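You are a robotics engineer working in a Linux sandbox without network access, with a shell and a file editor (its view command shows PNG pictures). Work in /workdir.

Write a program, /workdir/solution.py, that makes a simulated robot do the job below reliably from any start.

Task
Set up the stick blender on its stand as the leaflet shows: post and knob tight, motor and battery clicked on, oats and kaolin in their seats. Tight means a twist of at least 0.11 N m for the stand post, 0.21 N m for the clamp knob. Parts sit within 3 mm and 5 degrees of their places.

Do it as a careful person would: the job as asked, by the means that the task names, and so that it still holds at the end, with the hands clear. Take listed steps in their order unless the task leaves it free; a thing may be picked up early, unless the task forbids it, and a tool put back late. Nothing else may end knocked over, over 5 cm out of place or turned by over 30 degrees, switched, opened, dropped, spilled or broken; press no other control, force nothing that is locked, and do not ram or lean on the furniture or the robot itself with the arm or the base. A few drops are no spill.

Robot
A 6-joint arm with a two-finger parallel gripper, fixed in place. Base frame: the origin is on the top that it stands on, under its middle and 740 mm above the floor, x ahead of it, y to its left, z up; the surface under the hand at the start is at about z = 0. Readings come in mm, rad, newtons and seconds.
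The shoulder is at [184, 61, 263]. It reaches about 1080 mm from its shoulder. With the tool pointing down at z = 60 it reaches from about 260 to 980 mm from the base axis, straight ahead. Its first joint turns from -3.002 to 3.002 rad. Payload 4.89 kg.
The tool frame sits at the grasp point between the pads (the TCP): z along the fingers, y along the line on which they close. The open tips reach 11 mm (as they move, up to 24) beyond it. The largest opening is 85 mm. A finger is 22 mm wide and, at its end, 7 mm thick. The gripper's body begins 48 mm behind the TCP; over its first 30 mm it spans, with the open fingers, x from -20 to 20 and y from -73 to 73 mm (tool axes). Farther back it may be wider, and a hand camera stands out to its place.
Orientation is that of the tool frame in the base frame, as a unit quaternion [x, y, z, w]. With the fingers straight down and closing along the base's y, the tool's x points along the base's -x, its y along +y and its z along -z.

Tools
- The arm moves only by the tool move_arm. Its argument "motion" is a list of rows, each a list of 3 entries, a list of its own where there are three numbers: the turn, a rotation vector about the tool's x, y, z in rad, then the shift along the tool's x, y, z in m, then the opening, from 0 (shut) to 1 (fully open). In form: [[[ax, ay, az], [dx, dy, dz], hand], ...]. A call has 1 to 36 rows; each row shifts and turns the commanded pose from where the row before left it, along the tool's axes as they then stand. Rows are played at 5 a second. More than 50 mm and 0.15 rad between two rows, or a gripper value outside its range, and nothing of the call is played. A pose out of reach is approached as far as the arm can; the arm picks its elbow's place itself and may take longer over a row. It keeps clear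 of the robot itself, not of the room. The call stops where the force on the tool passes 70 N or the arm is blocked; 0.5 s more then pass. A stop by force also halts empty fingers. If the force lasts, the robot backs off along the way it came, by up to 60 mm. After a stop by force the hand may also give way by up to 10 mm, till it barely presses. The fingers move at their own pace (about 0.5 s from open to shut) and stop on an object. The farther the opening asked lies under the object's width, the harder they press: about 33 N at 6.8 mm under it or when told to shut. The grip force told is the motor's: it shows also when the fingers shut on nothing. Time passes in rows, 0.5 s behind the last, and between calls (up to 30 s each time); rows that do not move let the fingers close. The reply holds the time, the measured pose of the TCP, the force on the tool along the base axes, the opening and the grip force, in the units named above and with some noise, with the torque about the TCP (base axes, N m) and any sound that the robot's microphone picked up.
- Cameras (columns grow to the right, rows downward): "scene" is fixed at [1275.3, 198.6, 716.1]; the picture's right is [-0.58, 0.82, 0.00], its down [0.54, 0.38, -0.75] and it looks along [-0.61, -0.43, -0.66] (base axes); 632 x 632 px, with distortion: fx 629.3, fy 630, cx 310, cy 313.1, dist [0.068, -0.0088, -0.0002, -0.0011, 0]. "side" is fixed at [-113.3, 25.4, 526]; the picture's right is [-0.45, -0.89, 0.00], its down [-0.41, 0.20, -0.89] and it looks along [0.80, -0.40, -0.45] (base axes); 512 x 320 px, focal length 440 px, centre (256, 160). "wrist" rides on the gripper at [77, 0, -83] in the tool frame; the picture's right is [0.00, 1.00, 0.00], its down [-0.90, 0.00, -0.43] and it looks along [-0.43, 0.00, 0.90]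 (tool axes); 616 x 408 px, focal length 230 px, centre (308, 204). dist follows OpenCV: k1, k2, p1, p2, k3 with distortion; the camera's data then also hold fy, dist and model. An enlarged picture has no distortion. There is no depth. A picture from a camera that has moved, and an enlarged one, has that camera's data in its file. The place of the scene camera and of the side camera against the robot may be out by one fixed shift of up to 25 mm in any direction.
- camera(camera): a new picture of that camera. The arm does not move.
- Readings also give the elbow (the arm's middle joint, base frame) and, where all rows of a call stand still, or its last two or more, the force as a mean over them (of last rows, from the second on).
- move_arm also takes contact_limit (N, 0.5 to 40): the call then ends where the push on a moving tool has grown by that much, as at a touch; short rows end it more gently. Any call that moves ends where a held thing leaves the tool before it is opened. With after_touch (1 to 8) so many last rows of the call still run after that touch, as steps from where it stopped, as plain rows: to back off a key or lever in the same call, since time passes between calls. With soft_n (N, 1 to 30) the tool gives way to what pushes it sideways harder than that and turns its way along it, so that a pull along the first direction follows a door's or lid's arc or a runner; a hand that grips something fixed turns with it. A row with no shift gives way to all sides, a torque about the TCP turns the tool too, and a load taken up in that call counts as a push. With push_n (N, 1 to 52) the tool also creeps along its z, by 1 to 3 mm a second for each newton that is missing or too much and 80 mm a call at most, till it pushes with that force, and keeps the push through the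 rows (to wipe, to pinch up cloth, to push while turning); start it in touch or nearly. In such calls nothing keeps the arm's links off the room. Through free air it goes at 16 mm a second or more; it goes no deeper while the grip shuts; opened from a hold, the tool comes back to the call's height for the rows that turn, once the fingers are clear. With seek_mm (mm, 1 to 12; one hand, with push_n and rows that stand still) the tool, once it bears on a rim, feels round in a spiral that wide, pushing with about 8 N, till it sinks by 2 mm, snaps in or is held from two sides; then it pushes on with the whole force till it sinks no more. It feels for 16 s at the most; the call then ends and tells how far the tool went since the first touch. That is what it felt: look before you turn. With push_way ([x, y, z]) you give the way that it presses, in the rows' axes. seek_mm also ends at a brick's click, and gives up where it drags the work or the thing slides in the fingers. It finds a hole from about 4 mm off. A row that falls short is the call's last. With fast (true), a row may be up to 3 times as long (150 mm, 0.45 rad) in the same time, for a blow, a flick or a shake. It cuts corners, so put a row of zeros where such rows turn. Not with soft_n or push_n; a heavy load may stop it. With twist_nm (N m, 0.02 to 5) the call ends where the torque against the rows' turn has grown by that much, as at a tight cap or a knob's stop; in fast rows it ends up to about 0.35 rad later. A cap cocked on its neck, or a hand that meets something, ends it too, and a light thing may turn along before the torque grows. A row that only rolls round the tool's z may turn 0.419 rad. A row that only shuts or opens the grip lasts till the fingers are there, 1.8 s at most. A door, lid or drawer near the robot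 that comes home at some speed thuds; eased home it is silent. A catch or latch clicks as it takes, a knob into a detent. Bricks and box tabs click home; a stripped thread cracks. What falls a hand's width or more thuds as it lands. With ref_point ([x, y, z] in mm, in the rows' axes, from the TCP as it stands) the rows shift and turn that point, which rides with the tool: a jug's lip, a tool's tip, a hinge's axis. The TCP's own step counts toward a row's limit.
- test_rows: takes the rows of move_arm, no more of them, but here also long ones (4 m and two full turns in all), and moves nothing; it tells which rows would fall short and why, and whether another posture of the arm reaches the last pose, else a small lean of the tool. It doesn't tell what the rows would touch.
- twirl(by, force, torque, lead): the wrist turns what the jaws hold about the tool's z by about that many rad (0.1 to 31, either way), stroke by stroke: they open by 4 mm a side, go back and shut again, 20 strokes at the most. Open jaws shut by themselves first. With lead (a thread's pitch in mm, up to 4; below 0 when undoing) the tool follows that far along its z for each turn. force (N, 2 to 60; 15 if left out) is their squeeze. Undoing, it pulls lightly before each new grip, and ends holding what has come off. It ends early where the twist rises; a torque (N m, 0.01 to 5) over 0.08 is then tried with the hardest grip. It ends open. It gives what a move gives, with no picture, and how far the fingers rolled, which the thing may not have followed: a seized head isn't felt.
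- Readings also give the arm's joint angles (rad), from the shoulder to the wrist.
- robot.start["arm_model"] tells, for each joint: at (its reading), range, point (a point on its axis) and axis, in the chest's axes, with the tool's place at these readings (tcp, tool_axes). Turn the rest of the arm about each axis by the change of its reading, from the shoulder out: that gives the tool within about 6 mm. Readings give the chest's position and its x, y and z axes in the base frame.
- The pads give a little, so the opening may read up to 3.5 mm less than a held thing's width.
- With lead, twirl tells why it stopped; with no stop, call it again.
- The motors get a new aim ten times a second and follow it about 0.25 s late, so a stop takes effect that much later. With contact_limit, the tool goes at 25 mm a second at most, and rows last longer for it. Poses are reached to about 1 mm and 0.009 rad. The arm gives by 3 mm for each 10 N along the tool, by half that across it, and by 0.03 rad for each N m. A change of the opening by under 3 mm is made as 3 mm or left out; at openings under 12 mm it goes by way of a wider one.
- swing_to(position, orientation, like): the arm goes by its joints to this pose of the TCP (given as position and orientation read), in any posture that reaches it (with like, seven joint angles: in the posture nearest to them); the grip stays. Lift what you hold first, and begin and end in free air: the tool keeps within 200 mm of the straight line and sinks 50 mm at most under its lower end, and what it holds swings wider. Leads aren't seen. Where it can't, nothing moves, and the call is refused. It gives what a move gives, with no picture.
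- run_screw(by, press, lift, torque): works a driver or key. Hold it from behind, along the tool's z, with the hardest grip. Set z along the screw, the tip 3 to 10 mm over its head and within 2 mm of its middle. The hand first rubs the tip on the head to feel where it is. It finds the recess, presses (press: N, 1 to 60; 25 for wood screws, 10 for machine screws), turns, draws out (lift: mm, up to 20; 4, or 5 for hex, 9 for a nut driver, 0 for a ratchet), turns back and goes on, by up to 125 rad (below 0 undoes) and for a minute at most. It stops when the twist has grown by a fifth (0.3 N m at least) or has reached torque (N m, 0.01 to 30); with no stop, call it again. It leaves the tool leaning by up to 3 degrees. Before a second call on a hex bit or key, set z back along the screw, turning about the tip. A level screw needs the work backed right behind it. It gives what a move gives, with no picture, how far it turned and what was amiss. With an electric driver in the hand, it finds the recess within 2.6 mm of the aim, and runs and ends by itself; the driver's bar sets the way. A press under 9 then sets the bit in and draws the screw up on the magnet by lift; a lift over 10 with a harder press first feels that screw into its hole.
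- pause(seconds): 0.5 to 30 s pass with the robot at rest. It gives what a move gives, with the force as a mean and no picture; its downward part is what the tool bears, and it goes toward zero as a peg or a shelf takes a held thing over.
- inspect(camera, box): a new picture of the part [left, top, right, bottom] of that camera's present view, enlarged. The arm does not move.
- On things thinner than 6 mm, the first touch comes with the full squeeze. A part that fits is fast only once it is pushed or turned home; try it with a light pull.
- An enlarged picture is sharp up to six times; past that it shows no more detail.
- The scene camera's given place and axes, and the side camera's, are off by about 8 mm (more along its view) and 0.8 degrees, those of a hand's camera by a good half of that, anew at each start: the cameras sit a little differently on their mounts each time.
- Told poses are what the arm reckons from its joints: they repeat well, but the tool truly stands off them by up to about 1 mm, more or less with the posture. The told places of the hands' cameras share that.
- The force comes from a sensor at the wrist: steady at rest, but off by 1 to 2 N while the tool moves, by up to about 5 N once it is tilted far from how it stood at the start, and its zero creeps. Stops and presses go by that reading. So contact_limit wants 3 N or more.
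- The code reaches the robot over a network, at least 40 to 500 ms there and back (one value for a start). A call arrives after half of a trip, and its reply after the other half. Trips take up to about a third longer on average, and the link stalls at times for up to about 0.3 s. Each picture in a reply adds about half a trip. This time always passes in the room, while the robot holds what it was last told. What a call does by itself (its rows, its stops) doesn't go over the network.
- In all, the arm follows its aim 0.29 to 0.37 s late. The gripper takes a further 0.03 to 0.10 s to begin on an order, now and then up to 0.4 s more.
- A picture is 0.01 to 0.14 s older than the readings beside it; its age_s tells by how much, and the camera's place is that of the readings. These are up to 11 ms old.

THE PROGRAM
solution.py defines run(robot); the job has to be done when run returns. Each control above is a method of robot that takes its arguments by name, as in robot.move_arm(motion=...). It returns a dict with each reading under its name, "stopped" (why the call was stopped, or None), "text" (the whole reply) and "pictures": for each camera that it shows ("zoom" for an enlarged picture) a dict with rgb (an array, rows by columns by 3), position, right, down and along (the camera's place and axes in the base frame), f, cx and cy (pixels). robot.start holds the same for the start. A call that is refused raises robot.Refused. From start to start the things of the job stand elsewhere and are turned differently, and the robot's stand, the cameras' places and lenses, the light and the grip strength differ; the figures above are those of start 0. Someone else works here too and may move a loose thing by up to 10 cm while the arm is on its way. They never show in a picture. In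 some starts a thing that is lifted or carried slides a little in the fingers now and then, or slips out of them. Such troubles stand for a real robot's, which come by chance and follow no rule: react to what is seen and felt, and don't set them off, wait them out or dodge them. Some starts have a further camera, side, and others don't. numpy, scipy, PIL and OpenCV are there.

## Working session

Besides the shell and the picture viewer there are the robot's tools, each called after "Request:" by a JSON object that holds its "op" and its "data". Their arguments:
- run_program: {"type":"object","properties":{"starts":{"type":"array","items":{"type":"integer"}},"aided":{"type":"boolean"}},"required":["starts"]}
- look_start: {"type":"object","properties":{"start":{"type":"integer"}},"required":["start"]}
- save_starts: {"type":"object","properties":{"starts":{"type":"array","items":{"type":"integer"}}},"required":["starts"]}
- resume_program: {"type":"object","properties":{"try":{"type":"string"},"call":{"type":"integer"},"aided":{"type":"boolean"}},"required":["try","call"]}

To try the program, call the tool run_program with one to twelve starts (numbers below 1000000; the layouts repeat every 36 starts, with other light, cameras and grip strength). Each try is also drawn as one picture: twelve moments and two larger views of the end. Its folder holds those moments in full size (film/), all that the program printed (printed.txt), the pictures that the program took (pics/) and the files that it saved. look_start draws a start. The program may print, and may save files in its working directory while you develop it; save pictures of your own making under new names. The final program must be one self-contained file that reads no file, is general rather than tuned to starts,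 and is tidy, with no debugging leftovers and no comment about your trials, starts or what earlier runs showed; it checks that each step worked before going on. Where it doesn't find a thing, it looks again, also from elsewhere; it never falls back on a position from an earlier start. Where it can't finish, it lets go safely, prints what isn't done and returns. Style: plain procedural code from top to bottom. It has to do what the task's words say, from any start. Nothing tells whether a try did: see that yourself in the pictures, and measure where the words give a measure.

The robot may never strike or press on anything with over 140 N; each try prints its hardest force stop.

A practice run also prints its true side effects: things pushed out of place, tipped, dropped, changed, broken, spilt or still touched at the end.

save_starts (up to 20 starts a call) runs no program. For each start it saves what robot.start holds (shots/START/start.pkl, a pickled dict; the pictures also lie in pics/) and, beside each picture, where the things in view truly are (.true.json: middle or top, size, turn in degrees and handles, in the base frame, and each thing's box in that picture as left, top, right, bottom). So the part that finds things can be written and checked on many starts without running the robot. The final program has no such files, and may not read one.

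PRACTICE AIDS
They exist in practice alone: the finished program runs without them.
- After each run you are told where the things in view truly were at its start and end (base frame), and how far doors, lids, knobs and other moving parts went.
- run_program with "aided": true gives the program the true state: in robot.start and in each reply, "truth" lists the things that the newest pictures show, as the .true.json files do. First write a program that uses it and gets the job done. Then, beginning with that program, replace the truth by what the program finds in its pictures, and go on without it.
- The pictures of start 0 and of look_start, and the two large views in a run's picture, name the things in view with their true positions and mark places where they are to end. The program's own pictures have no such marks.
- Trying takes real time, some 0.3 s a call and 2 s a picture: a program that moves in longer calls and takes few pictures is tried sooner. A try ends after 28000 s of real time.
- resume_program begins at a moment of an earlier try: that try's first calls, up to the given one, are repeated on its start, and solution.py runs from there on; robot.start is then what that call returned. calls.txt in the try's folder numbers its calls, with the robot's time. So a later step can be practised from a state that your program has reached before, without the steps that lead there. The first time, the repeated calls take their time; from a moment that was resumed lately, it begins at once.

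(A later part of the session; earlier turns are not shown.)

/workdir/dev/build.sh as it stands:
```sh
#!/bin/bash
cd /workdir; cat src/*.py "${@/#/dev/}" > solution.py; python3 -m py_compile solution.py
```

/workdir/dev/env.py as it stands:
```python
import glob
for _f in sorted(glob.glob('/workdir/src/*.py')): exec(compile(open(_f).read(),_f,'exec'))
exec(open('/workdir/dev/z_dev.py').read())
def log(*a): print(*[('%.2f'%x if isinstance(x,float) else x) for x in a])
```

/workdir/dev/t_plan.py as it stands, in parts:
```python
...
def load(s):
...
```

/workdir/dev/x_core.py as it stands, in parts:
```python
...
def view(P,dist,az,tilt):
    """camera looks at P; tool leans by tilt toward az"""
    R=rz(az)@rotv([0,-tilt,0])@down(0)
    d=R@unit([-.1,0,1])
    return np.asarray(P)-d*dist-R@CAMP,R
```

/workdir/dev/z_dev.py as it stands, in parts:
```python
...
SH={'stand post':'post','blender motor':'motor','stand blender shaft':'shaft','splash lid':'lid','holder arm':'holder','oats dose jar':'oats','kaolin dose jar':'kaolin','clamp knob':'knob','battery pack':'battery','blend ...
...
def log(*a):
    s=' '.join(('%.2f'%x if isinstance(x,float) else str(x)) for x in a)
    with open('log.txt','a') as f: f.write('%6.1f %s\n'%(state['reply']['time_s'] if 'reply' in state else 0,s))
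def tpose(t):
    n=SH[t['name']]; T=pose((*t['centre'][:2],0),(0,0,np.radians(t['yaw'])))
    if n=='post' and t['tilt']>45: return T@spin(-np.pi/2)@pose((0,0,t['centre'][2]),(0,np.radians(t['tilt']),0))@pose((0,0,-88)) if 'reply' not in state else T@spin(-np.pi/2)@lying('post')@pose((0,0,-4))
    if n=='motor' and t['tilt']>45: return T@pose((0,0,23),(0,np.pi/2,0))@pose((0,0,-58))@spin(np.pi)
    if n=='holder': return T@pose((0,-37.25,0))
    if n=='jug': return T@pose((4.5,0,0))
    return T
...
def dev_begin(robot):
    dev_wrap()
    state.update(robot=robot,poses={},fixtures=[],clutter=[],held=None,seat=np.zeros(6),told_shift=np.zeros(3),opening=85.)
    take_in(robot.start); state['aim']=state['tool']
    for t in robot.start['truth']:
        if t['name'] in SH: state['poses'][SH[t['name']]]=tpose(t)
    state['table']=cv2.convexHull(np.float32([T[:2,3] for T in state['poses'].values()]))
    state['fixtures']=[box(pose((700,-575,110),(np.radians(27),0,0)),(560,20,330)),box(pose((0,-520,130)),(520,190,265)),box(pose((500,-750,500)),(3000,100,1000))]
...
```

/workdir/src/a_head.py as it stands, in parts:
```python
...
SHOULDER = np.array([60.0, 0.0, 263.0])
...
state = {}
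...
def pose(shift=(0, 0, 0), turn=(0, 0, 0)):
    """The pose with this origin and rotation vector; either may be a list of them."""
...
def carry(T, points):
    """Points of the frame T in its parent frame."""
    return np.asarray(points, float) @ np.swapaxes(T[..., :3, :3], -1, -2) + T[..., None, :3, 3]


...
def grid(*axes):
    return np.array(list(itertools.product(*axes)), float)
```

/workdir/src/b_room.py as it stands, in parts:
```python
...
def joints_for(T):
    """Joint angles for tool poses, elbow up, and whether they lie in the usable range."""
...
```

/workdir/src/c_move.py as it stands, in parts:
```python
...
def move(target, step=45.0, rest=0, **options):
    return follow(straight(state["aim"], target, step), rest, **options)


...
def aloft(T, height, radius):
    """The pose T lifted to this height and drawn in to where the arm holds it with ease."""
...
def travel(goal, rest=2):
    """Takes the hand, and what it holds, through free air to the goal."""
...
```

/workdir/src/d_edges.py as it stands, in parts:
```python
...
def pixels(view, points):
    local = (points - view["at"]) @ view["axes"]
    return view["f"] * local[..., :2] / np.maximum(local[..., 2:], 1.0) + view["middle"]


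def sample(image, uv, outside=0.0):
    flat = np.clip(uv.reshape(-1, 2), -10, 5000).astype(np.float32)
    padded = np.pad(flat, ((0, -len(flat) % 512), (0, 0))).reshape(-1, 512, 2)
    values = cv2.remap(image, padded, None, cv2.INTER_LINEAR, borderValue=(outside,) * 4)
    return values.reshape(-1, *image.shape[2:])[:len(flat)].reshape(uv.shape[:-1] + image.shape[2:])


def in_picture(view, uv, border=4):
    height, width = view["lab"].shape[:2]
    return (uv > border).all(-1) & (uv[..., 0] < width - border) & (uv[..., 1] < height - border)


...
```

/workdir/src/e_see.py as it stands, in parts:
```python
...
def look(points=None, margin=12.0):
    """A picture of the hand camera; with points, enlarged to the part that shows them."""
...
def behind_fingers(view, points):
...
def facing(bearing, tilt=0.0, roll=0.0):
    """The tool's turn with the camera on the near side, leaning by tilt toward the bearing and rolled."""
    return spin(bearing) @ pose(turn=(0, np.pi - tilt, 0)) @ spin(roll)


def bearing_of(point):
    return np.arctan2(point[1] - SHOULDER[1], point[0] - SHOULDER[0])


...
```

View /tmp/a.jpg

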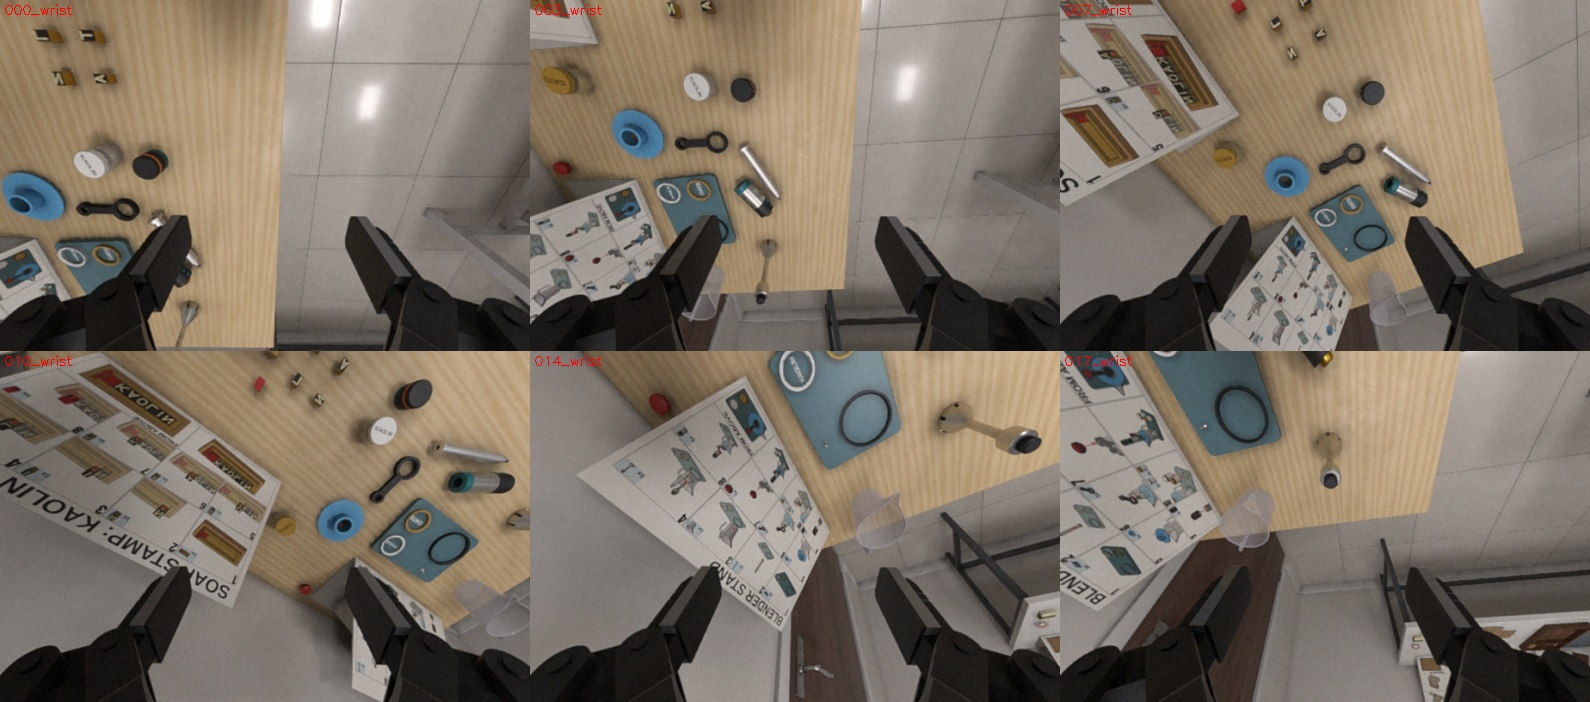

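```bash
cd /workdir && cat > /tmp/t.py <<'E'
exec(open('/workdir/dev/env.py').read())
import json
for s in range(24):
    st=pickle.load(open(f'shots/{s}/start.pkl','rb')); p=st['pictures']['scene']
    seen={}
    for f in glob.glob(f'/workdir/shots/{s}/pics/*.true.json'):
        for t in json.load(open(f))['things']:
            if t['name'] in SH: seen[t['name']]=t['centre']
    P=np.array(list(seen.values())); b=np.degrees([bearing_of(x) for x in P]); r=np.hypot(P[:,0]-60,P[:,1])
    a=np.array(p['position']); d=np.array(p['along']); c=a-d*a[2]/d[2]
    print(s,'parts b %.0f..%.0f r %.0f..%.0f'%(b.min(),b.max(),r.min(),r.max()),'base %.0f'%np.degrees(bearing_of(seen['blender stand base'])),'| cam aim b %.0f r %.0f'%(np.degrees(bearing_of(c)),np.hypot(c[0]-60,c[1])),'| hand',np.round(st['position']),'b %.0f'%np.degrees(bearing_of(st['position'])), 'q',np.round(st['joint_angles'] if 'joint_angles' in st else st['joint angles'],1)[[0,6]])
E
python3 /tmp/t.py
```

```text
0 parts b -60..-7 r 406..977 base -28 | cam aim b -26 r 617 | hand [ 385. -357.  344.] b -48 q [-1.1 -1.1]
1 parts b -44..-9 r 345..1037 base -18 | cam aim b -29 r 586 | hand [450. -63. 264.] b -9 q [-0.5 -0.5]
2 parts b -74..-6 r 345..866 base -32 | cam aim b -19 r 556 | hand [ 382. -252.  244.] b -38 q [-1. -1.]
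3 parts b -58..-4 r 367..959 base -29 | cam aim b -26 r 553 | hand [ 239. -435.  273.] b -68 q [-1.5 -1.5]
4 parts b -62..1 r 325..890 base -26 | cam aim b -23 r 551 | hand [460. -86. 312.] b -12 q [-0.5 -0.5]
5 parts b -45..-3 r 365..960 base -16 | cam aim b -16 r 644 | hand [ 508. -198.  317.] b -24 q [-0.7 -0.7]
6 parts b -45..-2 r 405..1020 base -23 | cam aim b -16 r 655 | hand [ 612. -137.  349.] b -14 q [-0.5 -0.5]
7 parts b -51..-9 r 459..1064 base -24 | cam aim b -19 r 822 | hand [429.  72. 286.] b 11 q [-0.2 -0.2]
8 parts b -51..-5 r 435..995 base -21 | cam aim b -12 r 624 | hand [574. 228. 303.] b 24 q [0.2 0.2]
9 parts b -60..-5 r 317..868 base -23 | cam aim b -30 r 471 | hand [ 422. -259.  347.] b -36 q [-0.9 -0.9]
10 parts b -60..-13 r 314..932 base -14 | cam aim b -43 r 479 | hand [ 288. -521.  277.] b -66 q [-1.4 -1.4]
11 parts b -48..-10 r 358..964 base -26 | cam aim b -14 r 722 | hand [575. 191. 331.] b 20 q [0.1 0.1]
12 parts b -55..-5 r 399..1056 base -24 | cam aim b -20 r 618 | hand [415. 147. 292.] b 22 q [0. 0.]
13 parts b -55..-2 r 339..942 base -25 | cam aim b -22 r 526 | hand [ 370. -392.  243.] b -52 q [-1.2 -1.2]
14 parts b -53..-3 r 320..1005 base -12 | cam aim b -18 r 572 | hand [ 414. -356.  347.] b -45 q [-1.1 -1.1]
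15 parts b -106..-54 r 311..899 base -74 | cam aim b -85 r 469 | hand [  -2. -503.  249.] b -97 q [-2. -2.]
16 parts b -47..1 r 429..1058 base -24 | cam aim b -33 r 538 | hand [495.  -6. 268.] b -1 q [-0.3 -0.3]
17 parts b -55..-9 r 192..869 base -30 | cam aim b -34 r 417 | hand [553. 152. 330.] b 17 q [0. 0.]
18 parts b -61..-9 r 342..923 base -30 | cam aim b -48 r 467 | hand [ 286. -355.  296.] b -58 q [-1.3 -1.3]
19 parts b -53..-5 r 329..958 base -24 | cam aim b -25 r 564 | hand [ 346. -492.  269.] b -60 q [-1.3 -1.3]
20 parts b -55..-14 r 381..1044 base -20 | cam aim b -32 r 505 | hand [397. 174. 334.] b 27 q [0.1 0.1]
21 parts b -69..-16 r 322..947 base -34 | cam aim b -41 r 489 | hand [ 358. -302.  302.] b -45 q [-1.1 -1.1]
22 parts b -51..-3 r 373..991 base -20 | cam aim b -11 r 678 | hand [617. 169. 328.] b 17 q [0.1 0.1]
23 parts b -57..-6 r 367..1040 base -24 | cam aim b -33 r 564 | hand [597. 162. 256.] b 17 q [0.1 0.1]
```

```bash
cd /workdir && cat > dev/e8.py <<'E'
def overlook():
    scene = state["robot"].start["pictures"]["scene"]
    at, along = np.array(scene["position"]), np.array(scene["along"])
    middle = bearing_of(at - along * at[2] / along[2])
    move(aloft(state["tool"], 430, 560))
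    views = []
    for side, tilt, away in ((0.55, 0.55, 470), (0.3, -0.05, 490), (0, 0.6, 500), (-0.3, -0.05, 490), (-0.55, 0.55, 470)):
        bearing = max(middle + side, -1.5)
        spot = SHOULDER * (1, 1, 0) + (away * np.cos(bearing), away * np.sin(bearing), 480)
        rolls = np.array([np.pi, 3.0, 2.8, 2.6, -3.0, -2.8, -2.6])
        goals = pose(spot) @ facing((bearing + middle + side) / 2, tilt, rolls)
        usable = joints_for(goals)[1]
        if usable.any():
            travel(goals[usable.argmax()], rest=3)
            views.append(look())
    return views
def run(robot):
    dev_begin(robot); truth={t['name']:t for t in robot.start['truth']}
    state['poses']={}; state['fixtures']=[]
    cam=robot.camera
    def camera(**k):
        r=cam(**k); truth.update({t['name']:t for t in r['truth']}); return r
    robot.camera=camera
    views=overlook()
    for v in views: v.pop('lab')
    pickle.dump((views,truth),open('survey.pkl','wb')); print(len(views))
E
dev/build.sh z_dev.py e8.py
```

```text
(no output)
```

Request:
{"op": "run_program", "data": {"starts": [7,15,20,38,46,53,54,57,84,95], "aided": true}}

```text
start 7: the program ran to its end; ended at 21 s after 11 calls; force stops 0; side effects: none; picture: runs/014_start7/film.png
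truly, at the start (base frame, mm): blender stand base middle [811.0, -332.0, 15.0], turned -177.0 degrees; blending jug middle [1064.0, -353.0, 60.0], turned -33.0 degrees; stand blender shaft middle [954.0, -144.0, 90.0], turned 179.0 degrees; splash lid middle [580.0, -413.0, 17.0], turned 180.0 degrees; holder arm middle [608.0, -267.0, 7.0], turned 179.0 degrees; oats dose jar middle [458.0, -491.0, 28.0], turned -107.0 degrees; kaolin dose jar middle [485.0, -224.0, 28.0], turned 17.0 degrees; stand post middle [701.0, -129.0, 13.0], turned 26.0 degrees; clamp knob middle [649.0, -637.0, 11.0], turned 79.0 degrees; blender motor middle [767.0, -156.0, 23.0], turned 34.0 degrees; battery pack middle [497.0, -141.0, 22.0], turned -57.0 degrees; letter a block middle [355.0, -183.0, 12.0], turned 180.0 degrees; letter t block middle [300.0, -183.0, 12.0], turned 180.0 degrees; letter n block middle [355.0, -248.0, 12.0], turned -90.0 degrees; letter l block middle [300.0, -248.0, 12.0], turned 0.0 degrees
truly, at the end (base frame, mm): blender stand base middle [811.0, -332.0, 15.0], turned -177.0 degrees; blending jug middle [1064.0, -353.0, 60.0], turned -33.0 degrees; stand blender shaft middle [954.0, -144.0, 90.0], turned 179.0 degrees; splash lid middle [580.0, -413.0, 17.0], turned 180.0 degrees; holder arm middle [608.0, -267.0, 7.0], turned 179.0 degrees; oats dose jar middle [458.0, -491.0, 28.0], turned -107.0 degrees; kaolin dose jar middle [485.0, -224.0, 28.0], turned 17.0 degrees; stand post middle [701.0, -129.0, 13.0], turned 26.0 degrees; clamp knob middle [649.0, -637.0, 11.0], turned 79.0 degrees; blender motor middle [767.0, -156.0, 23.0], turned 34.0 degrees; battery pack middle [497.0, -141.0, 22.0], turned -57.0 degrees
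5

start 15: the program crashed; ended at 2 s after 1 calls; force stops 0; side effects: none; picture: runs/014_start15/film.png
truly, at the start (base frame, mm): blender stand base middle [237.0, -635.0, 15.0], turned -134.0 degrees; blending jug middle [354.0, -850.0, 60.0], turned 137.0 degrees; stand blender shaft middle [490.0, -601.0, 90.0], turned 172.0 degrees; splash lid middle [38.0, -543.0, 17.0], turned 139.0 degrees; holder arm middle [144.0, -488.0, 7.0], turned -139.0 degrees; oats dose jar middle [-119.0, -641.0, 28.0], turned 46.0 degrees; kaolin dose jar middle [211.0, -326.0, 28.0], turned -106.0 degrees; stand post middle [249.0, -438.0, 13.0], turned -143.0 degrees; clamp knob middle [406.0, -472.0, 11.0], turned 53.0 degrees; blender motor middle [398.0, -679.0, 23.0], turned -164.0 degrees; battery pack middle [103.0, -308.0, 22.0], turned 79.0 degrees; letter n block middle [5.0, -285.0, 12.0], turned -135.0 degrees; letter l block middle [-34.0, -246.0, 12.0], turned -45.0 degrees; letter a block middle [51.0, -239.0, 12.0], turned 135.0 degrees; lock wedge middle [-105.0, -239.0, 11.0], turned 135.0 degrees; soap stamp leaflet middle [-305.0, -355.0, 133.0], turned 135.0 degrees
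truly, at the end (base frame, mm): blender stand base middle [237.0, -635.0, 15.0], turned -134.0 degrees; blending jug middle [354.0, -850.0, 60.0], turned 137.0 degrees; stand blender shaft middle [490.0, -601.0, 90.0], turned 172.0 degrees; splash lid middle [38.0, -543.0, 17.0], turned 139.0 degrees; holder arm middle [144.0, -488.0, 7.0], turned -139.0 degrees; oats dose jar middle [-119.0, -641.0, 28.0], turned 46.0 degrees; kaolin dose jar middle [211.0, -326.0, 28.0], turned -106.0 degrees; stand post middle [249.0, -438.0, 13.0], turned -143.0 degrees; clamp knob middle [406.0, -472.0, 11.0], turned 53.0 degrees; blender motor middle [398.0, -679.0, 23.0], turned -164.0 degrees; battery pack middle [103.0, -308.0, 22.0], turned 79.0 degrees
Traceback (most recent call last):
  File "solution.py", line 1073, in run
    views=overlook()
  File "solution.py", line 1063, in overlook
    travel(goals[usable.argmax()], rest=3)
    ~~~~~~^^^^^^^^^^^^^^^^^^^^^^^^^^^^^^^^
  File "solution.py", line 399, in travel
    raise Trouble("there is no free way for the arm")
<run_path>.Trouble: there is no free way for the arm

start 20: the program ran to its end; ended at 21 s after 11 calls; force stops 0; side effects: none; picture: runs/014_start20/film.png
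truly, at the start (base frame, mm): blender stand base middle [700.0, -233.0, 15.0], turned 122.0 degrees; blending jug middle [1019.0, -413.0, 60.0], turned -116.0 degrees; stand blender shaft middle [952.0, -222.0, 90.0], turned -176.0 degrees; splash lid middle [483.0, -421.0, 17.0], turned 179.0 degrees; holder arm middle [471.0, -283.0, 7.0], turned 80.0 degrees; oats dose jar middle [364.0, -428.0, 28.0], turned -125.0 degrees; kaolin dose jar middle [447.0, -144.0, 28.0], turned 11.0 degrees; stand post middle [596.0, -416.0, 88.0], turned 170.0 degrees; clamp knob middle [523.0, -138.0, 11.0], turned -21.0 degrees; blender motor middle [763.0, -454.0, 23.0], turned -28.0 degrees; battery pack middle [357.0, -238.0, 22.0], turned -93.0 degrees
truly, at the end (base frame, mm): blender stand base middle [700.0, -233.0, 15.0], turned 122.0 degrees; blending jug middle [1019.0, -413.0, 60.0], turned -116.0 degrees; stand blender shaft middle [952.0, -222.0, 90.0], turned -176.0 degrees; splash lid middle [483.0, -421.0, 17.0], turned 179.0 degrees; holder arm middle [471.0, -283.0, 7.0], turned 80.0 degrees; oats dose jar middle [364.0, -428.0, 28.0], turned -125.0 degrees; kaolin dose jar middle [447.0, -144.0, 28.0], turned 11.0 degrees; stand post middle [596.0, -416.0, 88.0], turned 170.0 degrees; clamp knob middle [523.0, -138.0, 11.0], turned -21.0 degrees; blender motor middle [763.0, -454.0, 23.0], turned -28.0 degrees; battery pack middle [357.0, -238.0, 22.0], turned -93.0 degrees; soap stamp leaflet middle [85.0, -517.0, 133.0], turned 180.0 degrees
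5

start 38: the program ran to its end; ended at 23 s after 11 calls; force stops 0; side effects: none; picture: runs/014_start38/film.png
truly, at the start (base frame, mm): blender stand base middle [600.0, -336.0, 15.0], turned 177.0 degrees; blending jug middle [850.0, -335.0, 60.0], turned 168.0 degrees; stand blender shaft middle [686.0, -104.0, 90.0], turned 143.0 degrees; splash lid middle [377.0, -411.0, 17.0], turned 178.0 degrees; holder arm middle [348.0, -221.0, 7.0], turned 95.0 degrees; oats dose jar middle [164.0, -363.0, 28.0], turned 73.0 degrees; kaolin dose jar middle [536.0, -78.0, 28.0], turned 101.0 degrees; stand post middle [374.0, -144.0, 13.0], turned 154.0 degrees; clamp knob middle [565.0, -184.0, 11.0], turned -49.0 degrees; blender motor middle [922.0, -86.0, 23.0], turned 30.0 degrees; battery pack middle [379.0, -302.0, 22.0], turned 59.0 degrees; blender stand leaflet middle [612.0, -591.0, 133.0], turned 179.0 degrees
truly, at the end (base frame, mm): blender stand base middle [600.0, -336.0, 15.0], turned 177.0 degrees; blending jug middle [850.0, -335.0, 60.0], turned 168.0 degrees; stand blender shaft middle [686.0, -104.0, 90.0], turned 143.0 degrees; splash lid middle [377.0, -411.0, 17.0], turned 178.0 degrees; holder arm middle [348.0, -221.0, 7.0], turned 95.0 degrees; oats dose jar middle [164.0, -363.0, 28.0], turned 73.0 degrees; kaolin dose jar middle [536.0, -78.0, 28.0], turned 101.0 degrees; stand post middle [374.0, -144.0, 13.0], turned 154.0 degrees; clamp knob middle [565.0, -184.0, 11.0], turned -49.0 degrees; blender motor middle [922.0, -86.0, 23.0], turned 30.0 degrees; battery pack middle [379.0, -302.0, 22.0], turned 59.0 degrees
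5

start 46: the program ran to its end; ended at 21 s after 11 calls; force stops 0; side effects: none; picture: runs/014_start46/film.png
truly, at the start (base frame, mm): blender stand base middle [655.0, -145.0, 15.0], turned 88.0 degrees; blending jug middle [915.0, -370.0, 60.0], turned 75.0 degrees; stand blender shaft middle [884.0, -184.0, 90.0], turned -169.0 degrees; splash lid middle [454.0, -403.0, 17.0], turned -170.0 degrees; holder arm middle [317.0, -181.0, 7.0], turned -91.0 degrees; oats dose jar middle [377.0, -549.0, 28.0], turned -66.0 degrees; kaolin dose jar middle [305.0, -363.0, 28.0], turned -141.0 degrees; stand post middle [453.0, -106.0, 13.0], turned 101.0 degrees; clamp knob middle [529.0, -156.0, 11.0], turned 7.0 degrees; blender motor middle [756.0, -403.0, 23.0], turned -55.0 degrees; battery pack middle [490.0, -282.0, 22.0], turned 3.0 degrees
truly, at the end (base frame, mm): blender stand base middle [655.0, -145.0, 15.0], turned 88.0 degrees; blending jug middle [915.0, -370.0, 60.0], turned 75.0 degrees; stand blender shaft middle [884.0, -184.0, 90.0], turned -169.0 degrees; splash lid middle [454.0, -403.0, 17.0], turned -170.0 degrees; holder arm middle [317.0, -181.0, 7.0], turned -91.0 degrees; oats dose jar middle [377.0, -549.0, 28.0], turned -66.0 degrees; kaolin dose jar middle [305.0, -363.0, 28.0], turned -141.0 degrees; stand post middle [453.0, -106.0, 13.0], turned 101.0 degrees; clamp knob middle [529.0, -156.0, 11.0], turned 7.0 degrees; blender motor middle [756.0, -403.0, 23.0], turned -55.0 degrees; battery pack middle [490.0, -282.0, 22.0], turned 3.0 degrees; soap stamp leaflet middle [35.0, -517.0, 133.0], turned 180.0 degrees
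5

start 53: the program ran to its end; ended at 21 s after 11 calls; force stops 0; side effects: none; picture: runs/014_start53/film.png
truly, at the start (base frame, mm): blender stand base middle [647.0, -338.0, 15.0], turned 89.0 degrees; blending jug middle [850.0, -363.0, 60.0], turned -91.0 degrees; stand blender shaft middle [818.0, -211.0, 90.0], turned -168.0 degrees; splash lid middle [372.0, -399.0, 17.0], turned 176.0 degrees; holder arm middle [600.0, -124.0, 7.0], turned -112.0 degrees; oats dose jar middle [225.0, -99.0, 28.0], turned 93.0 degrees; kaolin dose jar middle [224.0, -238.0, 28.0], turned 133.0 degrees; stand post middle [365.0, -273.0, 13.0], turned -160.0 degrees; clamp knob middle [499.0, -286.0, 11.0], turned 144.0 degrees; blender motor middle [778.0, -116.0, 23.0], turned -3.0 degrees; battery pack middle [387.0, -139.0, 22.0], turned -157.0 degrees; letter a block middle [155.0, -183.0, 12.0], turned 180.0 degrees
truly, at the end (base frame, mm): blender stand base middle [647.0, -338.0, 15.0], turned 89.0 degrees; blending jug middle [850.0, -363.0, 60.0], turned -91.0 degrees; stand blender shaft middle [818.0, -211.0, 90.0], turned -168.0 degrees; splash lid middle [372.0, -399.0, 17.0], turned 176.0 degrees; holder arm middle [600.0, -124.0, 7.0], turned -112.0 degrees; oats dose jar middle [225.0, -99.0, 28.0], turned 93.0 degrees; kaolin dose jar middle [224.0, -238.0, 28.0], turned 133.0 degrees; stand post middle [365.0, -273.0, 13.0], turned -160.0 degrees; clamp knob middle [499.0, -286.0, 11.0], turned 144.0 degrees; blender motor middle [778.0, -116.0, 23.0], turned -3.0 degrees; battery pack middle [387.0, -139.0, 22.0], turned -157.0 degrees
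5

start 54: the program ran to its end; ended at 22 s after 11 calls; force stops 0; side effects: none; picture: runs/014_start54/film.png
truly, at the start (base frame, mm): blender stand base middle [658.0, -345.0, 15.0], turned -165.0 degrees; blending jug middle [920.0, -336.0, 60.0], turned -102.0 degrees; stand blender shaft middle [825.0, -119.0, 90.0], turned 173.0 degrees; splash lid middle [395.0, -402.0, 17.0], turned -176.0 degrees; holder arm middle [571.0, -131.0, 7.0], turned -9.0 degrees; oats dose jar middle [492.0, -172.0, 28.0], turned 176.0 degrees; kaolin dose jar middle [356.0, -525.0, 28.0], turned 109.0 degrees; stand post middle [357.0, -207.0, 13.0], turned -42.0 degrees; clamp knob middle [379.0, -124.0, 11.0], turned -119.0 degrees; blender motor middle [715.0, -169.0, 23.0], turned 172.0 degrees; battery pack middle [410.0, -301.0, 22.0], turned -91.0 degrees; letter n block middle [205.0, -248.0, 12.0], turned -90.0 degrees; letter l block middle [150.0, -248.0, 12.0], turned 0.0 degrees; letter a block middle [205.0, -183.0, 12.0], turned 180.0 degrees; lock wedge middle [95.0, -293.0, 11.0], turned 180.0 degrees; letter t block middle [150.0, -183.0, 12.0], turned 180.0 degrees
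truly, at the end (base frame, mm): blender stand base middle [658.0, -345.0, 15.0], turned -165.0 degrees; blending jug middle [920.0, -336.0, 60.0], turned -102.0 degrees; stand blender shaft middle [825.0, -119.0, 90.0], turned 173.0 degrees; splash lid middle [395.0, -402.0, 17.0], turned -176.0 degrees; holder arm middle [571.0, -131.0, 7.0], turned -9.0 degrees; oats dose jar middle [492.0, -172.0, 28.0], turned 176.0 degrees; kaolin dose jar middle [356.0, -525.0, 28.0], turned 109.0 degrees; stand post middle [357.0, -207.0, 13.0], turned -42.0 degrees; clamp knob middle [379.0, -124.0, 11.0], turned -119.0 degrees; blender motor middle [715.0, -169.0, 23.0], turned 172.0 degrees; battery pack middle [410.0, -301.0, 22.0], turned -91.0 degrees; soap stamp leaflet middle [35.0, -517.0, 133.0], turned 180.0 degrees
5

start 57: the program ran to its end; ended at 21 s after 11 calls; force stops 0; side effects: none; picture: runs/014_start57/film.png
truly, at the start (base frame, mm): blender stand base middle [580.0, -346.0, 15.0], turned 175.0 degrees; blending jug middle [927.0, -382.0, 60.0], turned 112.0 degrees; stand blender shaft middle [824.0, -213.0, 90.0], turned 148.0 degrees; splash lid middle [367.0, -411.0, 17.0], turned -171.0 degrees; holder arm middle [485.0, -157.0, 7.0], turned -1.0 degrees; oats dose jar middle [267.0, -528.0, 28.0], turned -22.0 degrees; kaolin dose jar middle [326.0, -278.0, 28.0], turned -120.0 degrees; stand post middle [669.0, -172.0, 13.0], turned -29.0 degrees; clamp knob middle [358.0, -121.0, 11.0], turned -113.0 degrees; blender motor middle [781.0, -347.0, 23.0], turned -148.0 degrees; battery pack middle [248.0, -361.0, 22.0], turned -86.0 degrees; soap stamp leaflet middle [-15.0, -513.0, 133.0], turned -180.0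 degrees; lock wedge middle [45.0, -293.0, 11.0], turned 180.0 degrees; letter n block middle [155.0, -248.0, 12.0], turned -90.0 degrees; letter l block middle [100.0, -248.0, 12.0], turned 0.0 degrees
truly, at the end (base frame, mm): blender stand base middle [580.0, -346.0, 15.0], turned 175.0 degrees; blending jug middle [927.0, -382.0, 60.0], turned 112.0 degrees; stand blender shaft middle [824.0, -213.0, 90.0], turned 148.0 degrees; splash lid middle [367.0, -411.0, 17.0], turned -171.0 degrees; holder arm middle [485.0, -157.0, 7.0], turned -1.0 degrees; oats dose jar middle [267.0, -528.0, 28.0], turned -22.0 degrees; kaolin dose jar middle [326.0, -278.0, 28.0], turned -120.0 degrees; stand post middle [669.0, -172.0, 13.0], turned -29.0 degrees; clamp knob middle [358.0, -121.0, 11.0], turned -113.0 degrees; blender motor middle [781.0, -347.0, 23.0], turned -148.0 degrees; battery pack middle [248.0, -361.0, 22.0], turned -86.0 degrees
5

start 84: the program ran to its end; ended at 20 s after 11 calls; force stops 0; side effects: none; picture: runs/014_start84/film.png
truly, at the start (base frame, mm): blender stand base middle [766.0, -321.0, 15.0], turned 179.0 degrees; blending jug middle [1023.0, -434.0, 60.0], turned 103.0 degrees; stand blender shaft middle [903.0, -136.0, 90.0], turned -176.0 degrees; splash lid middle [553.0, -362.0, 17.0], turned 88.0 degrees; holder arm middle [435.0, -135.0, 7.0], turned 101.0 degrees; oats dose jar middle [434.0, -525.0, 28.0], turned 35.0 degrees; kaolin dose jar middle [428.0, -292.0, 28.0], turned 92.0 degrees; stand post middle [429.0, -359.0, 16.0], turned -91.0 degrees; clamp knob middle [511.0, -223.0, 11.0], turned 168.0 degrees; blender motor middle [1016.0, -86.0, 23.0], turned -47.0 degrees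; battery pack middle [712.0, -126.0, 22.0], turned 112.0 degrees; soap stamp leaflet middle [135.0, -517.0, 133.0], turned 180.0 degrees; lock wedge middle [195.0, -293.0, 11.0], turned 180.0 degrees; letter n block middle [305.0, -248.0, 12.0], turned -90.0 degrees; letter l block middle [250.0, -248.0, 12.0], turned 0.0 degrees; letter a block middle [305.0, -183.0, 12.0], turned 180.0 degrees
truly, at the end (base frame, mm): blender stand base middle [766.0, -321.0, 15.0], turned 179.0 degrees; blending jug middle [1023.0, -434.0, 60.0], turned 103.0 degrees; stand blender shaft middle [903.0, -136.0, 90.0], turned -176.0 degrees; splash lid middle [553.0, -362.0, 17.0], turned 88.0 degrees; holder arm middle [435.0, -135.0, 7.0], turned 101.0 degrees; oats dose jar middle [434.0, -525.0, 28.0], turned 35.0 degrees; kaolin dose jar middle [428.0, -292.0, 28.0], turned 92.0 degrees; stand post middle [429.0, -359.0, 16.0], turned -91.0 degrees; clamp knob middle [511.0, -223.0, 11.0], turned 168.0 degrees; blender motor middle [1016.0, -86.0, 23.0], turned -47.0 degrees; battery pack middle [712.0, -126.0, 22.0], turned 112.0 degrees; soap stamp leaflet middle [135.0, -517.0, 133.0], turned 180.0 degrees
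5

start 95: the program ran to its end; ended at 20 s after 11 calls; force stops 0; side effects: none; picture: runs/014_start95/film.png
truly, at the start (base frame, mm): blender stand base middle [751.0, -307.0, 15.0], turned -11.0 degrees; blending jug middle [988.0, -469.0, 60.0], turned 73.0 degrees; stand blender shaft middle [951.0, -216.0, 90.0], turned 171.0 degrees; splash lid middle [519.0, -404.0, 17.0], turned -177.0 degrees; holder arm middle [476.0, -282.0, 7.0], turned 80.0 degrees; oats dose jar middle [405.0, -125.0, 28.0], turned -89.0 degrees; kaolin dose jar middle [299.0, -364.0, 28.0], turned -1.0 degrees; stand post middle [591.0, -304.0, 13.0], turned -4.0 degrees; clamp knob middle [595.0, -151.0, 11.0], turned -170.0 degrees; blender motor middle [901.0, -95.0, 23.0], turned -65.0 degrees; battery pack middle [366.0, -252.0, 22.0], turned 90.0 degrees; letter a block middle [305.0, -183.0, 12.0], turned 180.0 degrees; letter n block middle [305.0, -248.0, 12.0], turned -90.0 degrees; letter t block middle [250.0, -183.0, 12.0], turned 180.0 degrees; letter l block middle [250.0, -248.0, 12.0], turned 0.0 degrees
truly, at the end (base frame, mm): blender stand base middle [751.0, -307.0, 15.0], turned -11.0 degrees; blending jug middle [988.0, -469.0, 60.0], turned 73.0 degrees; stand blender shaft middle [951.0, -216.0, 90.0], turned 171.0 degrees; splash lid middle [519.0, -404.0, 17.0], turned -177.0 degrees; holder arm middle [476.0, -282.0, 7.0], turned 80.0 degrees; oats dose jar middle [405.0, -125.0, 28.0], turned -89.0 degrees; kaolin dose jar middle [299.0, -364.0, 28.0], turned -1.0 degrees; stand post middle [591.0, -304.0, 13.0], turned -4.0 degrees; clamp knob middle [595.0, -151.0, 11.0], turned -170.0 degrees; blender motor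 middle [901.0, -95.0, 23.0], turned -65.0 degrees; battery pack middle [366.0, -252.0, 22.0], turned 90.0 degrees; soap stamp leaflet middle [135.0, -517.0, 133.0], turned 180.0 degrees
5
```

```bash
cd /workdir
cat > dev/sv.py <<'E'
exec(open('/workdir/dev/env.py').read())
SV=[7,20,38,46,53,54,57,84,95]
def load_sv(s):
    views,truth=pickle.load(open(f'/workdir/runs/014_start{s}/survey.pkl','rb'))
    for v in views:
        v['lab']=cv2.GaussianBlur(cv2.cvtColor(np.float32(v['rgb']) / 255, cv2.COLOR_RGB2Lab), (0, 0), 0.8)
    state.update(poses={},fixtures=[],clutter=[],held=None,seat=np.zeros(6),told_shift=np.zeros(3),reply={'time_s':0})
    return views,{SH[n]:tpose(t) for n,t in truth.items() if n in SH},truth
E
cat > /tmp/t.py <<'E'
exec(open('/workdir/dev/sv.py').read())
rows=[]
for s in (7,46,53,95):
    views,P,tr=load_sv(s); rows.append(np.hstack([cv2.resize(v['rgb'][:,:,::-1],(400,265),interpolation=cv2.INTER_AREA) for v in views]))
cv2.imwrite('/tmp/a.jpg',np.vstack(rows))
E
python3 /tmp/t.py
```

```text
(no output)
```

View /tmp/a.jpg

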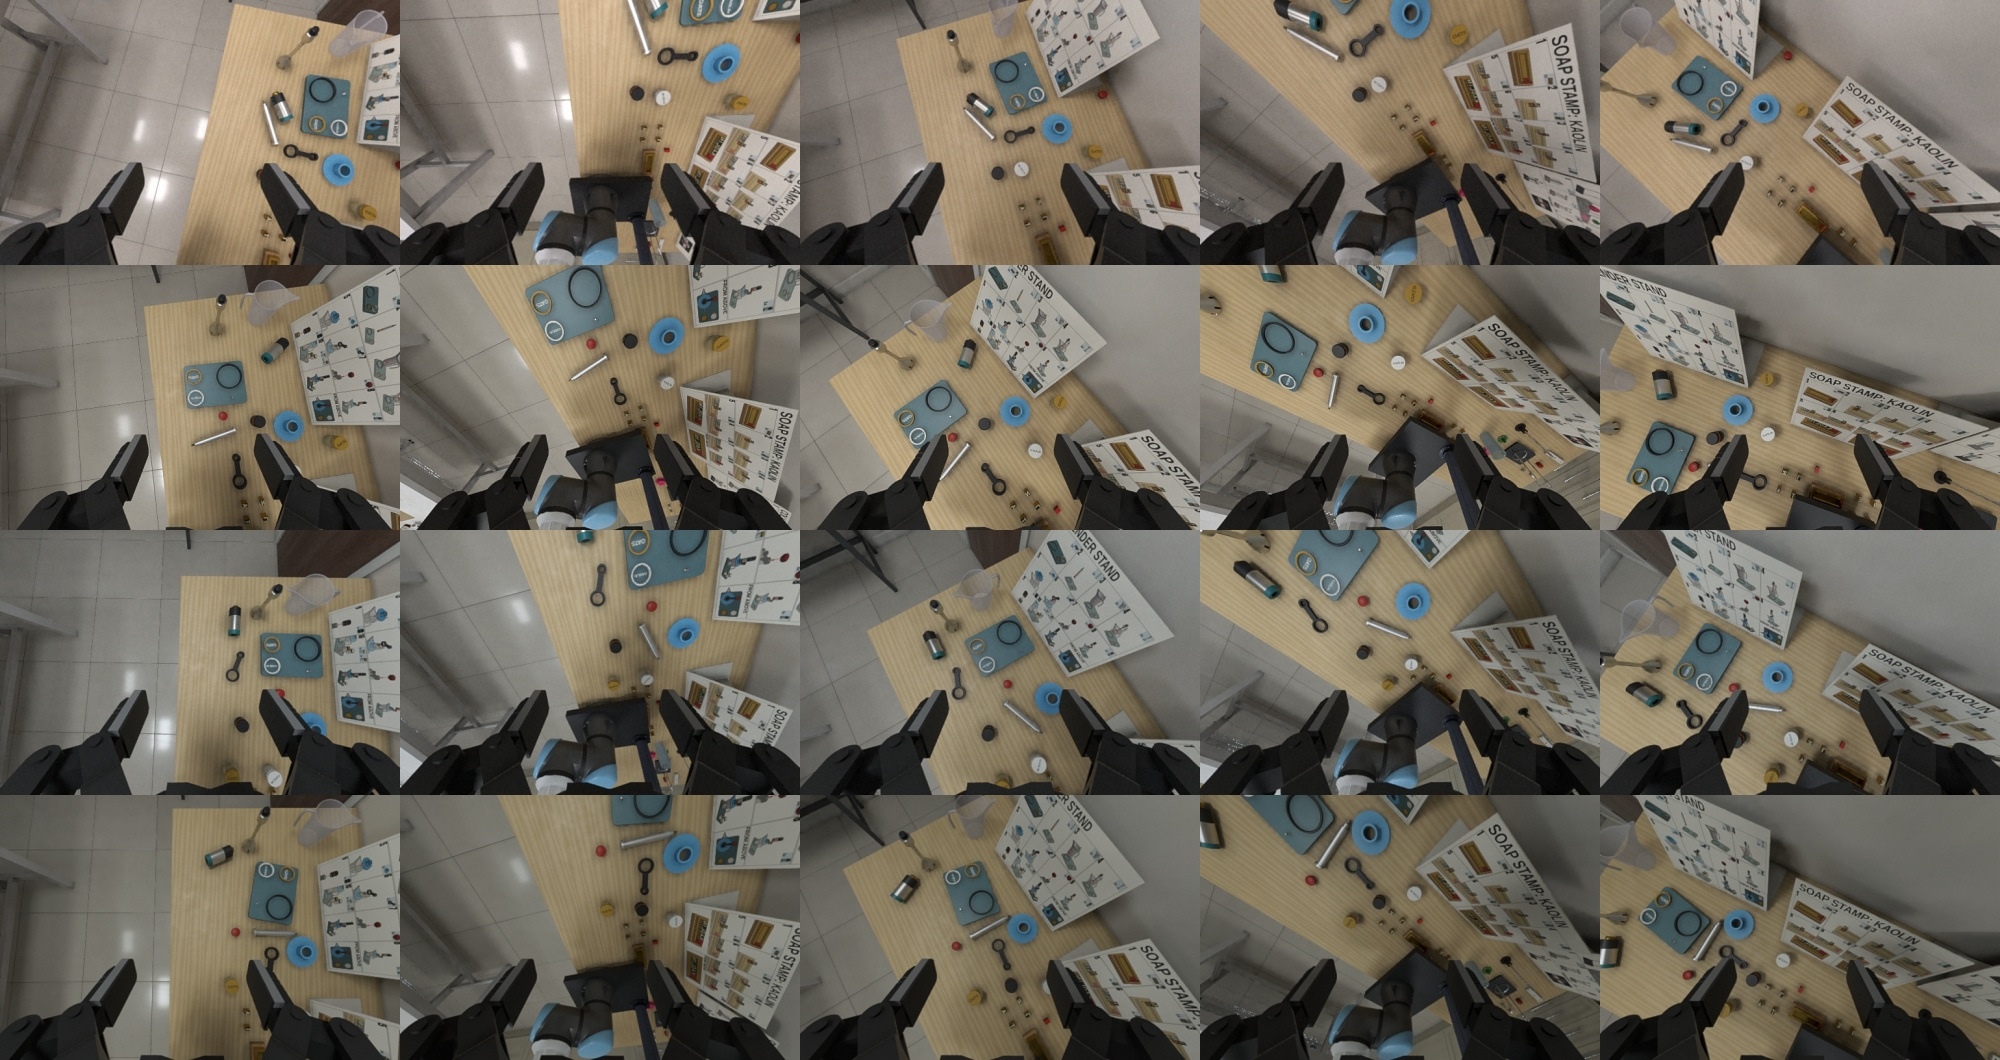

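```bash
cd /workdir && cat > /tmp/t.py <<'E'
exec(open('/workdir/dev/sv.py').read())
def tones(view):
    rgb=cv2.GaussianBlur(np.float32(view['rgb']),(0,0),0.7)
    c=np.log(rgb+6)
    t=np.stack([c.mean(2),c[...,0]-c[...,1],c[...,1]-c[...,2]],-1)
    rough=(t[...,1]>0.03)&(t[...,1]<0.32)&(t[...,2]>0.18)&(t[...,2]<0.55)&(t[...,0]>4)
    w=np.median(t[rough],0)
    return t-w,w
pr={'lid':('lid',[(40,0,10),(-40,0,10),(0,40,10),(0,-40,10)]),'plate':('base',[(10,0,16),(10,50,16),(10,-50,16)]),'knob':('knob',[(0,0,20)]),'oats':('oats',[(0,0,55),(12,0,55),(0,12,55),(-12,0,55)]),
'kaolin':('kaolin',[(0,0,55),(12,0,55),(0,12,55),(-12,0,55)]),'battery':('battery',[(0,0,44)]),'holder':('holder',[(0,45,14)]),'mteal':('motor',[(0,0,5)]),'msteel':('motor',[(0,0,42)]),'mblack':('motor',[(0,0,88)]),
'post':('post',[(0,0,40),(0,0,80),(0,0,120)]),'cap':('shaft',[(0,0,177)]),'head':('shaft',[(0,0,145)]),'bell':('shaft',[(0,0,15)]),'jugfoot':('jug',[(0,0,0),(0,0,20)]),'jugtop':('jug',[(0,0,90)]),'goldring':('base',[(80.6+27,-36,24),(80.6-27,-36,24)]),'whitering':('base',[(80.6+27,46,24),(80.6-27,46,24)])}
D={k:[] for k in list(pr)+['wood','paper','floor']}; W=[]
for s in SV:
    views,P,tr=load_sv(s)
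    for v in views:
        t,w=tones(v); W.append(w)
        for k,(n,p) in pr.items():
            q=carry(P[n],p); uv=pixels(v,q); ok=in_picture(v,uv)&~behind_fingers(v,q)
            D[k]+=list(sample(t,uv)[ok])
        q=np.c_[grid(np.arange(350,900,20),[-10,-20,-30]),np.zeros(84)]; uv=pixels(v,q); ok=in_picture(v,uv)&~behind_fingers(v,q); D['wood']+=list(sample(t,uv)[ok])
        q=q+(0,200,0); uv=pixels(v,q); ok=in_picture(v,uv)&~behind_fingers(v,q); D['floor']+=list(sample(t,uv)[ok])
        for n,x in tr.items():
            if n=='blender stand leaflet':
                q=carry(pose((*x['centre'][:2],0),(0,0,np.radians(x['yaw']))),[(a,-96+135*b,265*b) for a in range(-180,181,30) for b in(.2,.5,.8)]); uv=pixels(v,q); ok=in_picture(v,uv)&~behind_fingers(v,q); D['paper']+=list(sample(t,uv)[ok])
print('wood ref',np.percentile(W,[0,50,100],axis=0).T)
for k,x in D.items(): print('%9s %4d'%(k,len(x)),*np.percentile(x,[5,25,50,75,95],axis=0).T)
for s in SV: print(s,[(n[:7],x['centre'][:2],x['yaw']) for n,x in load_sv(s)[2].items() if 'leaflet' in n],[(n,x['centre'],x['size']) for n,x in load_sv(s)[2].items() if n not in SH and not any(k in n for k in('leaflet','block','wedge'))] if s==7 else '')
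E
python3 /tmp/t.py
```

```text
wood ref [[4.66 4.9  5.22]
 [0.09 0.12 0.15]
 [0.21 0.25 0.31]]
      lid  163 [-0.23 -0.15 -0.09 -0.03  0.05] [-0.64 -0.63 -0.6  -0.54 -0.47] [-0.5  -0.48 -0.46 -0.45 -0.43]
    plate  117 [-0.33 -0.27 -0.23 -0.16 -0.06] [-0.39 -0.38 -0.36 -0.33 -0.28] [-0.32 -0.31 -0.3  -0.29 -0.28]
     knob   37 [-0.82 -0.64 -0.54 -0.39 -0.31] [0.53 0.65 0.75 0.87 0.91] [-0.24 -0.22 -0.2  -0.19 -0.15]
     oats  154 [-0.67 -0.5  -0.4  -0.31 -0.22] [0.06 0.09 0.1  0.11 0.12] [0.21 0.39 0.48 0.52 0.58]
   kaolin  149 [0.05 0.18 0.27 0.35 0.41] [-0.13 -0.13 -0.12 -0.12 -0.11] [-0.24 -0.24 -0.23 -0.22 -0.21]
  battery   37 [-1.24 -1.05 -0.85 -0.72 -0.55] [-0.15 -0.14 -0.13 -0.13 -0.11] [-0.28 -0.27 -0.26 -0.25 -0.23]
   holder   36 [-1.26 -1.01 -0.76 -0.65 -0.57] [-0.14 -0.13 -0.12 -0.09 -0.03] [-0.28 -0.26 -0.25 -0.2  -0.11]
    mteal   34 [-2.18 -1.19 -0.74 -0.23 -0.11] [-0.89 -0.76 -0.61 -0.49 -0.12] [-0.31 -0.29 -0.27 -0.22 -0.17]
   msteel   32 [-0.38 -0.17 -0.06  0.28  0.59] [-0.18 -0.12 -0.11 -0.1  -0.05] [-0.27 -0.22 -0.21 -0.19 -0.12]
   mblack   32 [-1.49 -1.17 -0.86 -0.61 -0.15] [-0.13 -0.12 -0.1  -0.1  -0.02] [-0.28 -0.27 -0.25 -0.2  -0.06]
     post  127 [-0.3  -0.17 -0.02  0.08  0.32] [-0.12 -0.1  -0.03 -0.01  0.01] [-0.25 -0.2  -0.08 -0.01  0.01]
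      cap   21 [-1.18 -1.04 -0.96 -0.86 -0.57] [-0.13 -0.13 -0.12 -0.11 -0.1 ] [-0.28 -0.27 -0.26 -0.25 -0.22]
     head   23 [-0.74 -0.31 -0.23 -0.04  0.06] [-0.13 -0.11 -0.06 -0.01  0.02] [-0.24 -0.2  -0.13 -0.01  0.04]
     bell   34 [-0.43 -0.37 -0.29 -0.24 -0.17] [-0.09 -0.07 -0.06 -0.02  0.01] [-0.16 -0.13 -0.1  -0.05  0.01]
  jugfoot   54 [-0.08 -0.04 -0.02  0.    0.05] [-0.07 -0.07 -0.06 -0.06 -0.05] [-0.21 -0.2  -0.19 -0.19 -0.18]
   jugtop   24 [-0.11 -0.04 -0.01  0.03  0.06] [-0.1  -0.08 -0.05 -0.04 -0.03] [-0.25 -0.22 -0.17 -0.14 -0.11]
 goldring   82 [-0.64 -0.37 -0.25 -0.16 -0.04] [-0.22 -0.13 -0.04 -0.01  0.04] [-0.23 -0.14 -0.03  0.07  0.23]
whitering   79 [-0.36 -0.16  0.06  0.21  0.28] [-0.29 -0.21 -0.16 -0.14 -0.14] [-0.28 -0.26 -0.25 -0.24 -0.22]
     wood 3115 [0.   0.12 0.16 0.2  0.25] [-0.03 -0.01 -0.01 -0.    0.01] [-0.06 -0.03 -0.02 -0.01  0.01]
    paper  108 [-0.8  -0.4   0.2   0.26  0.29] [-0.46 -0.12 -0.11 -0.1  -0.03] [-0.37 -0.22 -0.21 -0.2  -0.19]
    floor 2575 [-0.03  0.03  0.09  0.16  0.27] [-0.11 -0.1  -0.09 -0.09 -0.08] [-0.22 -0.2  -0.19 -0.19 -0.18]
7 [] []
20 [('soap st', [85.0, -517.0], 180.0)] 
38 [('blender', [612.0, -591.0], 179.0)] 
46 [('soap st', [35.0, -517.0], 180.0)] 
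53 [] 
54 [('soap st', [35.0, -517.0], 180.0)] 
57 [('soap st', [-15.0, -513.0], -180.0)] 
84 [('soap st', [135.0, -517.0], 180.0)] 
95 [('soap st', [135.0, -517.0], 180.0)] 
```

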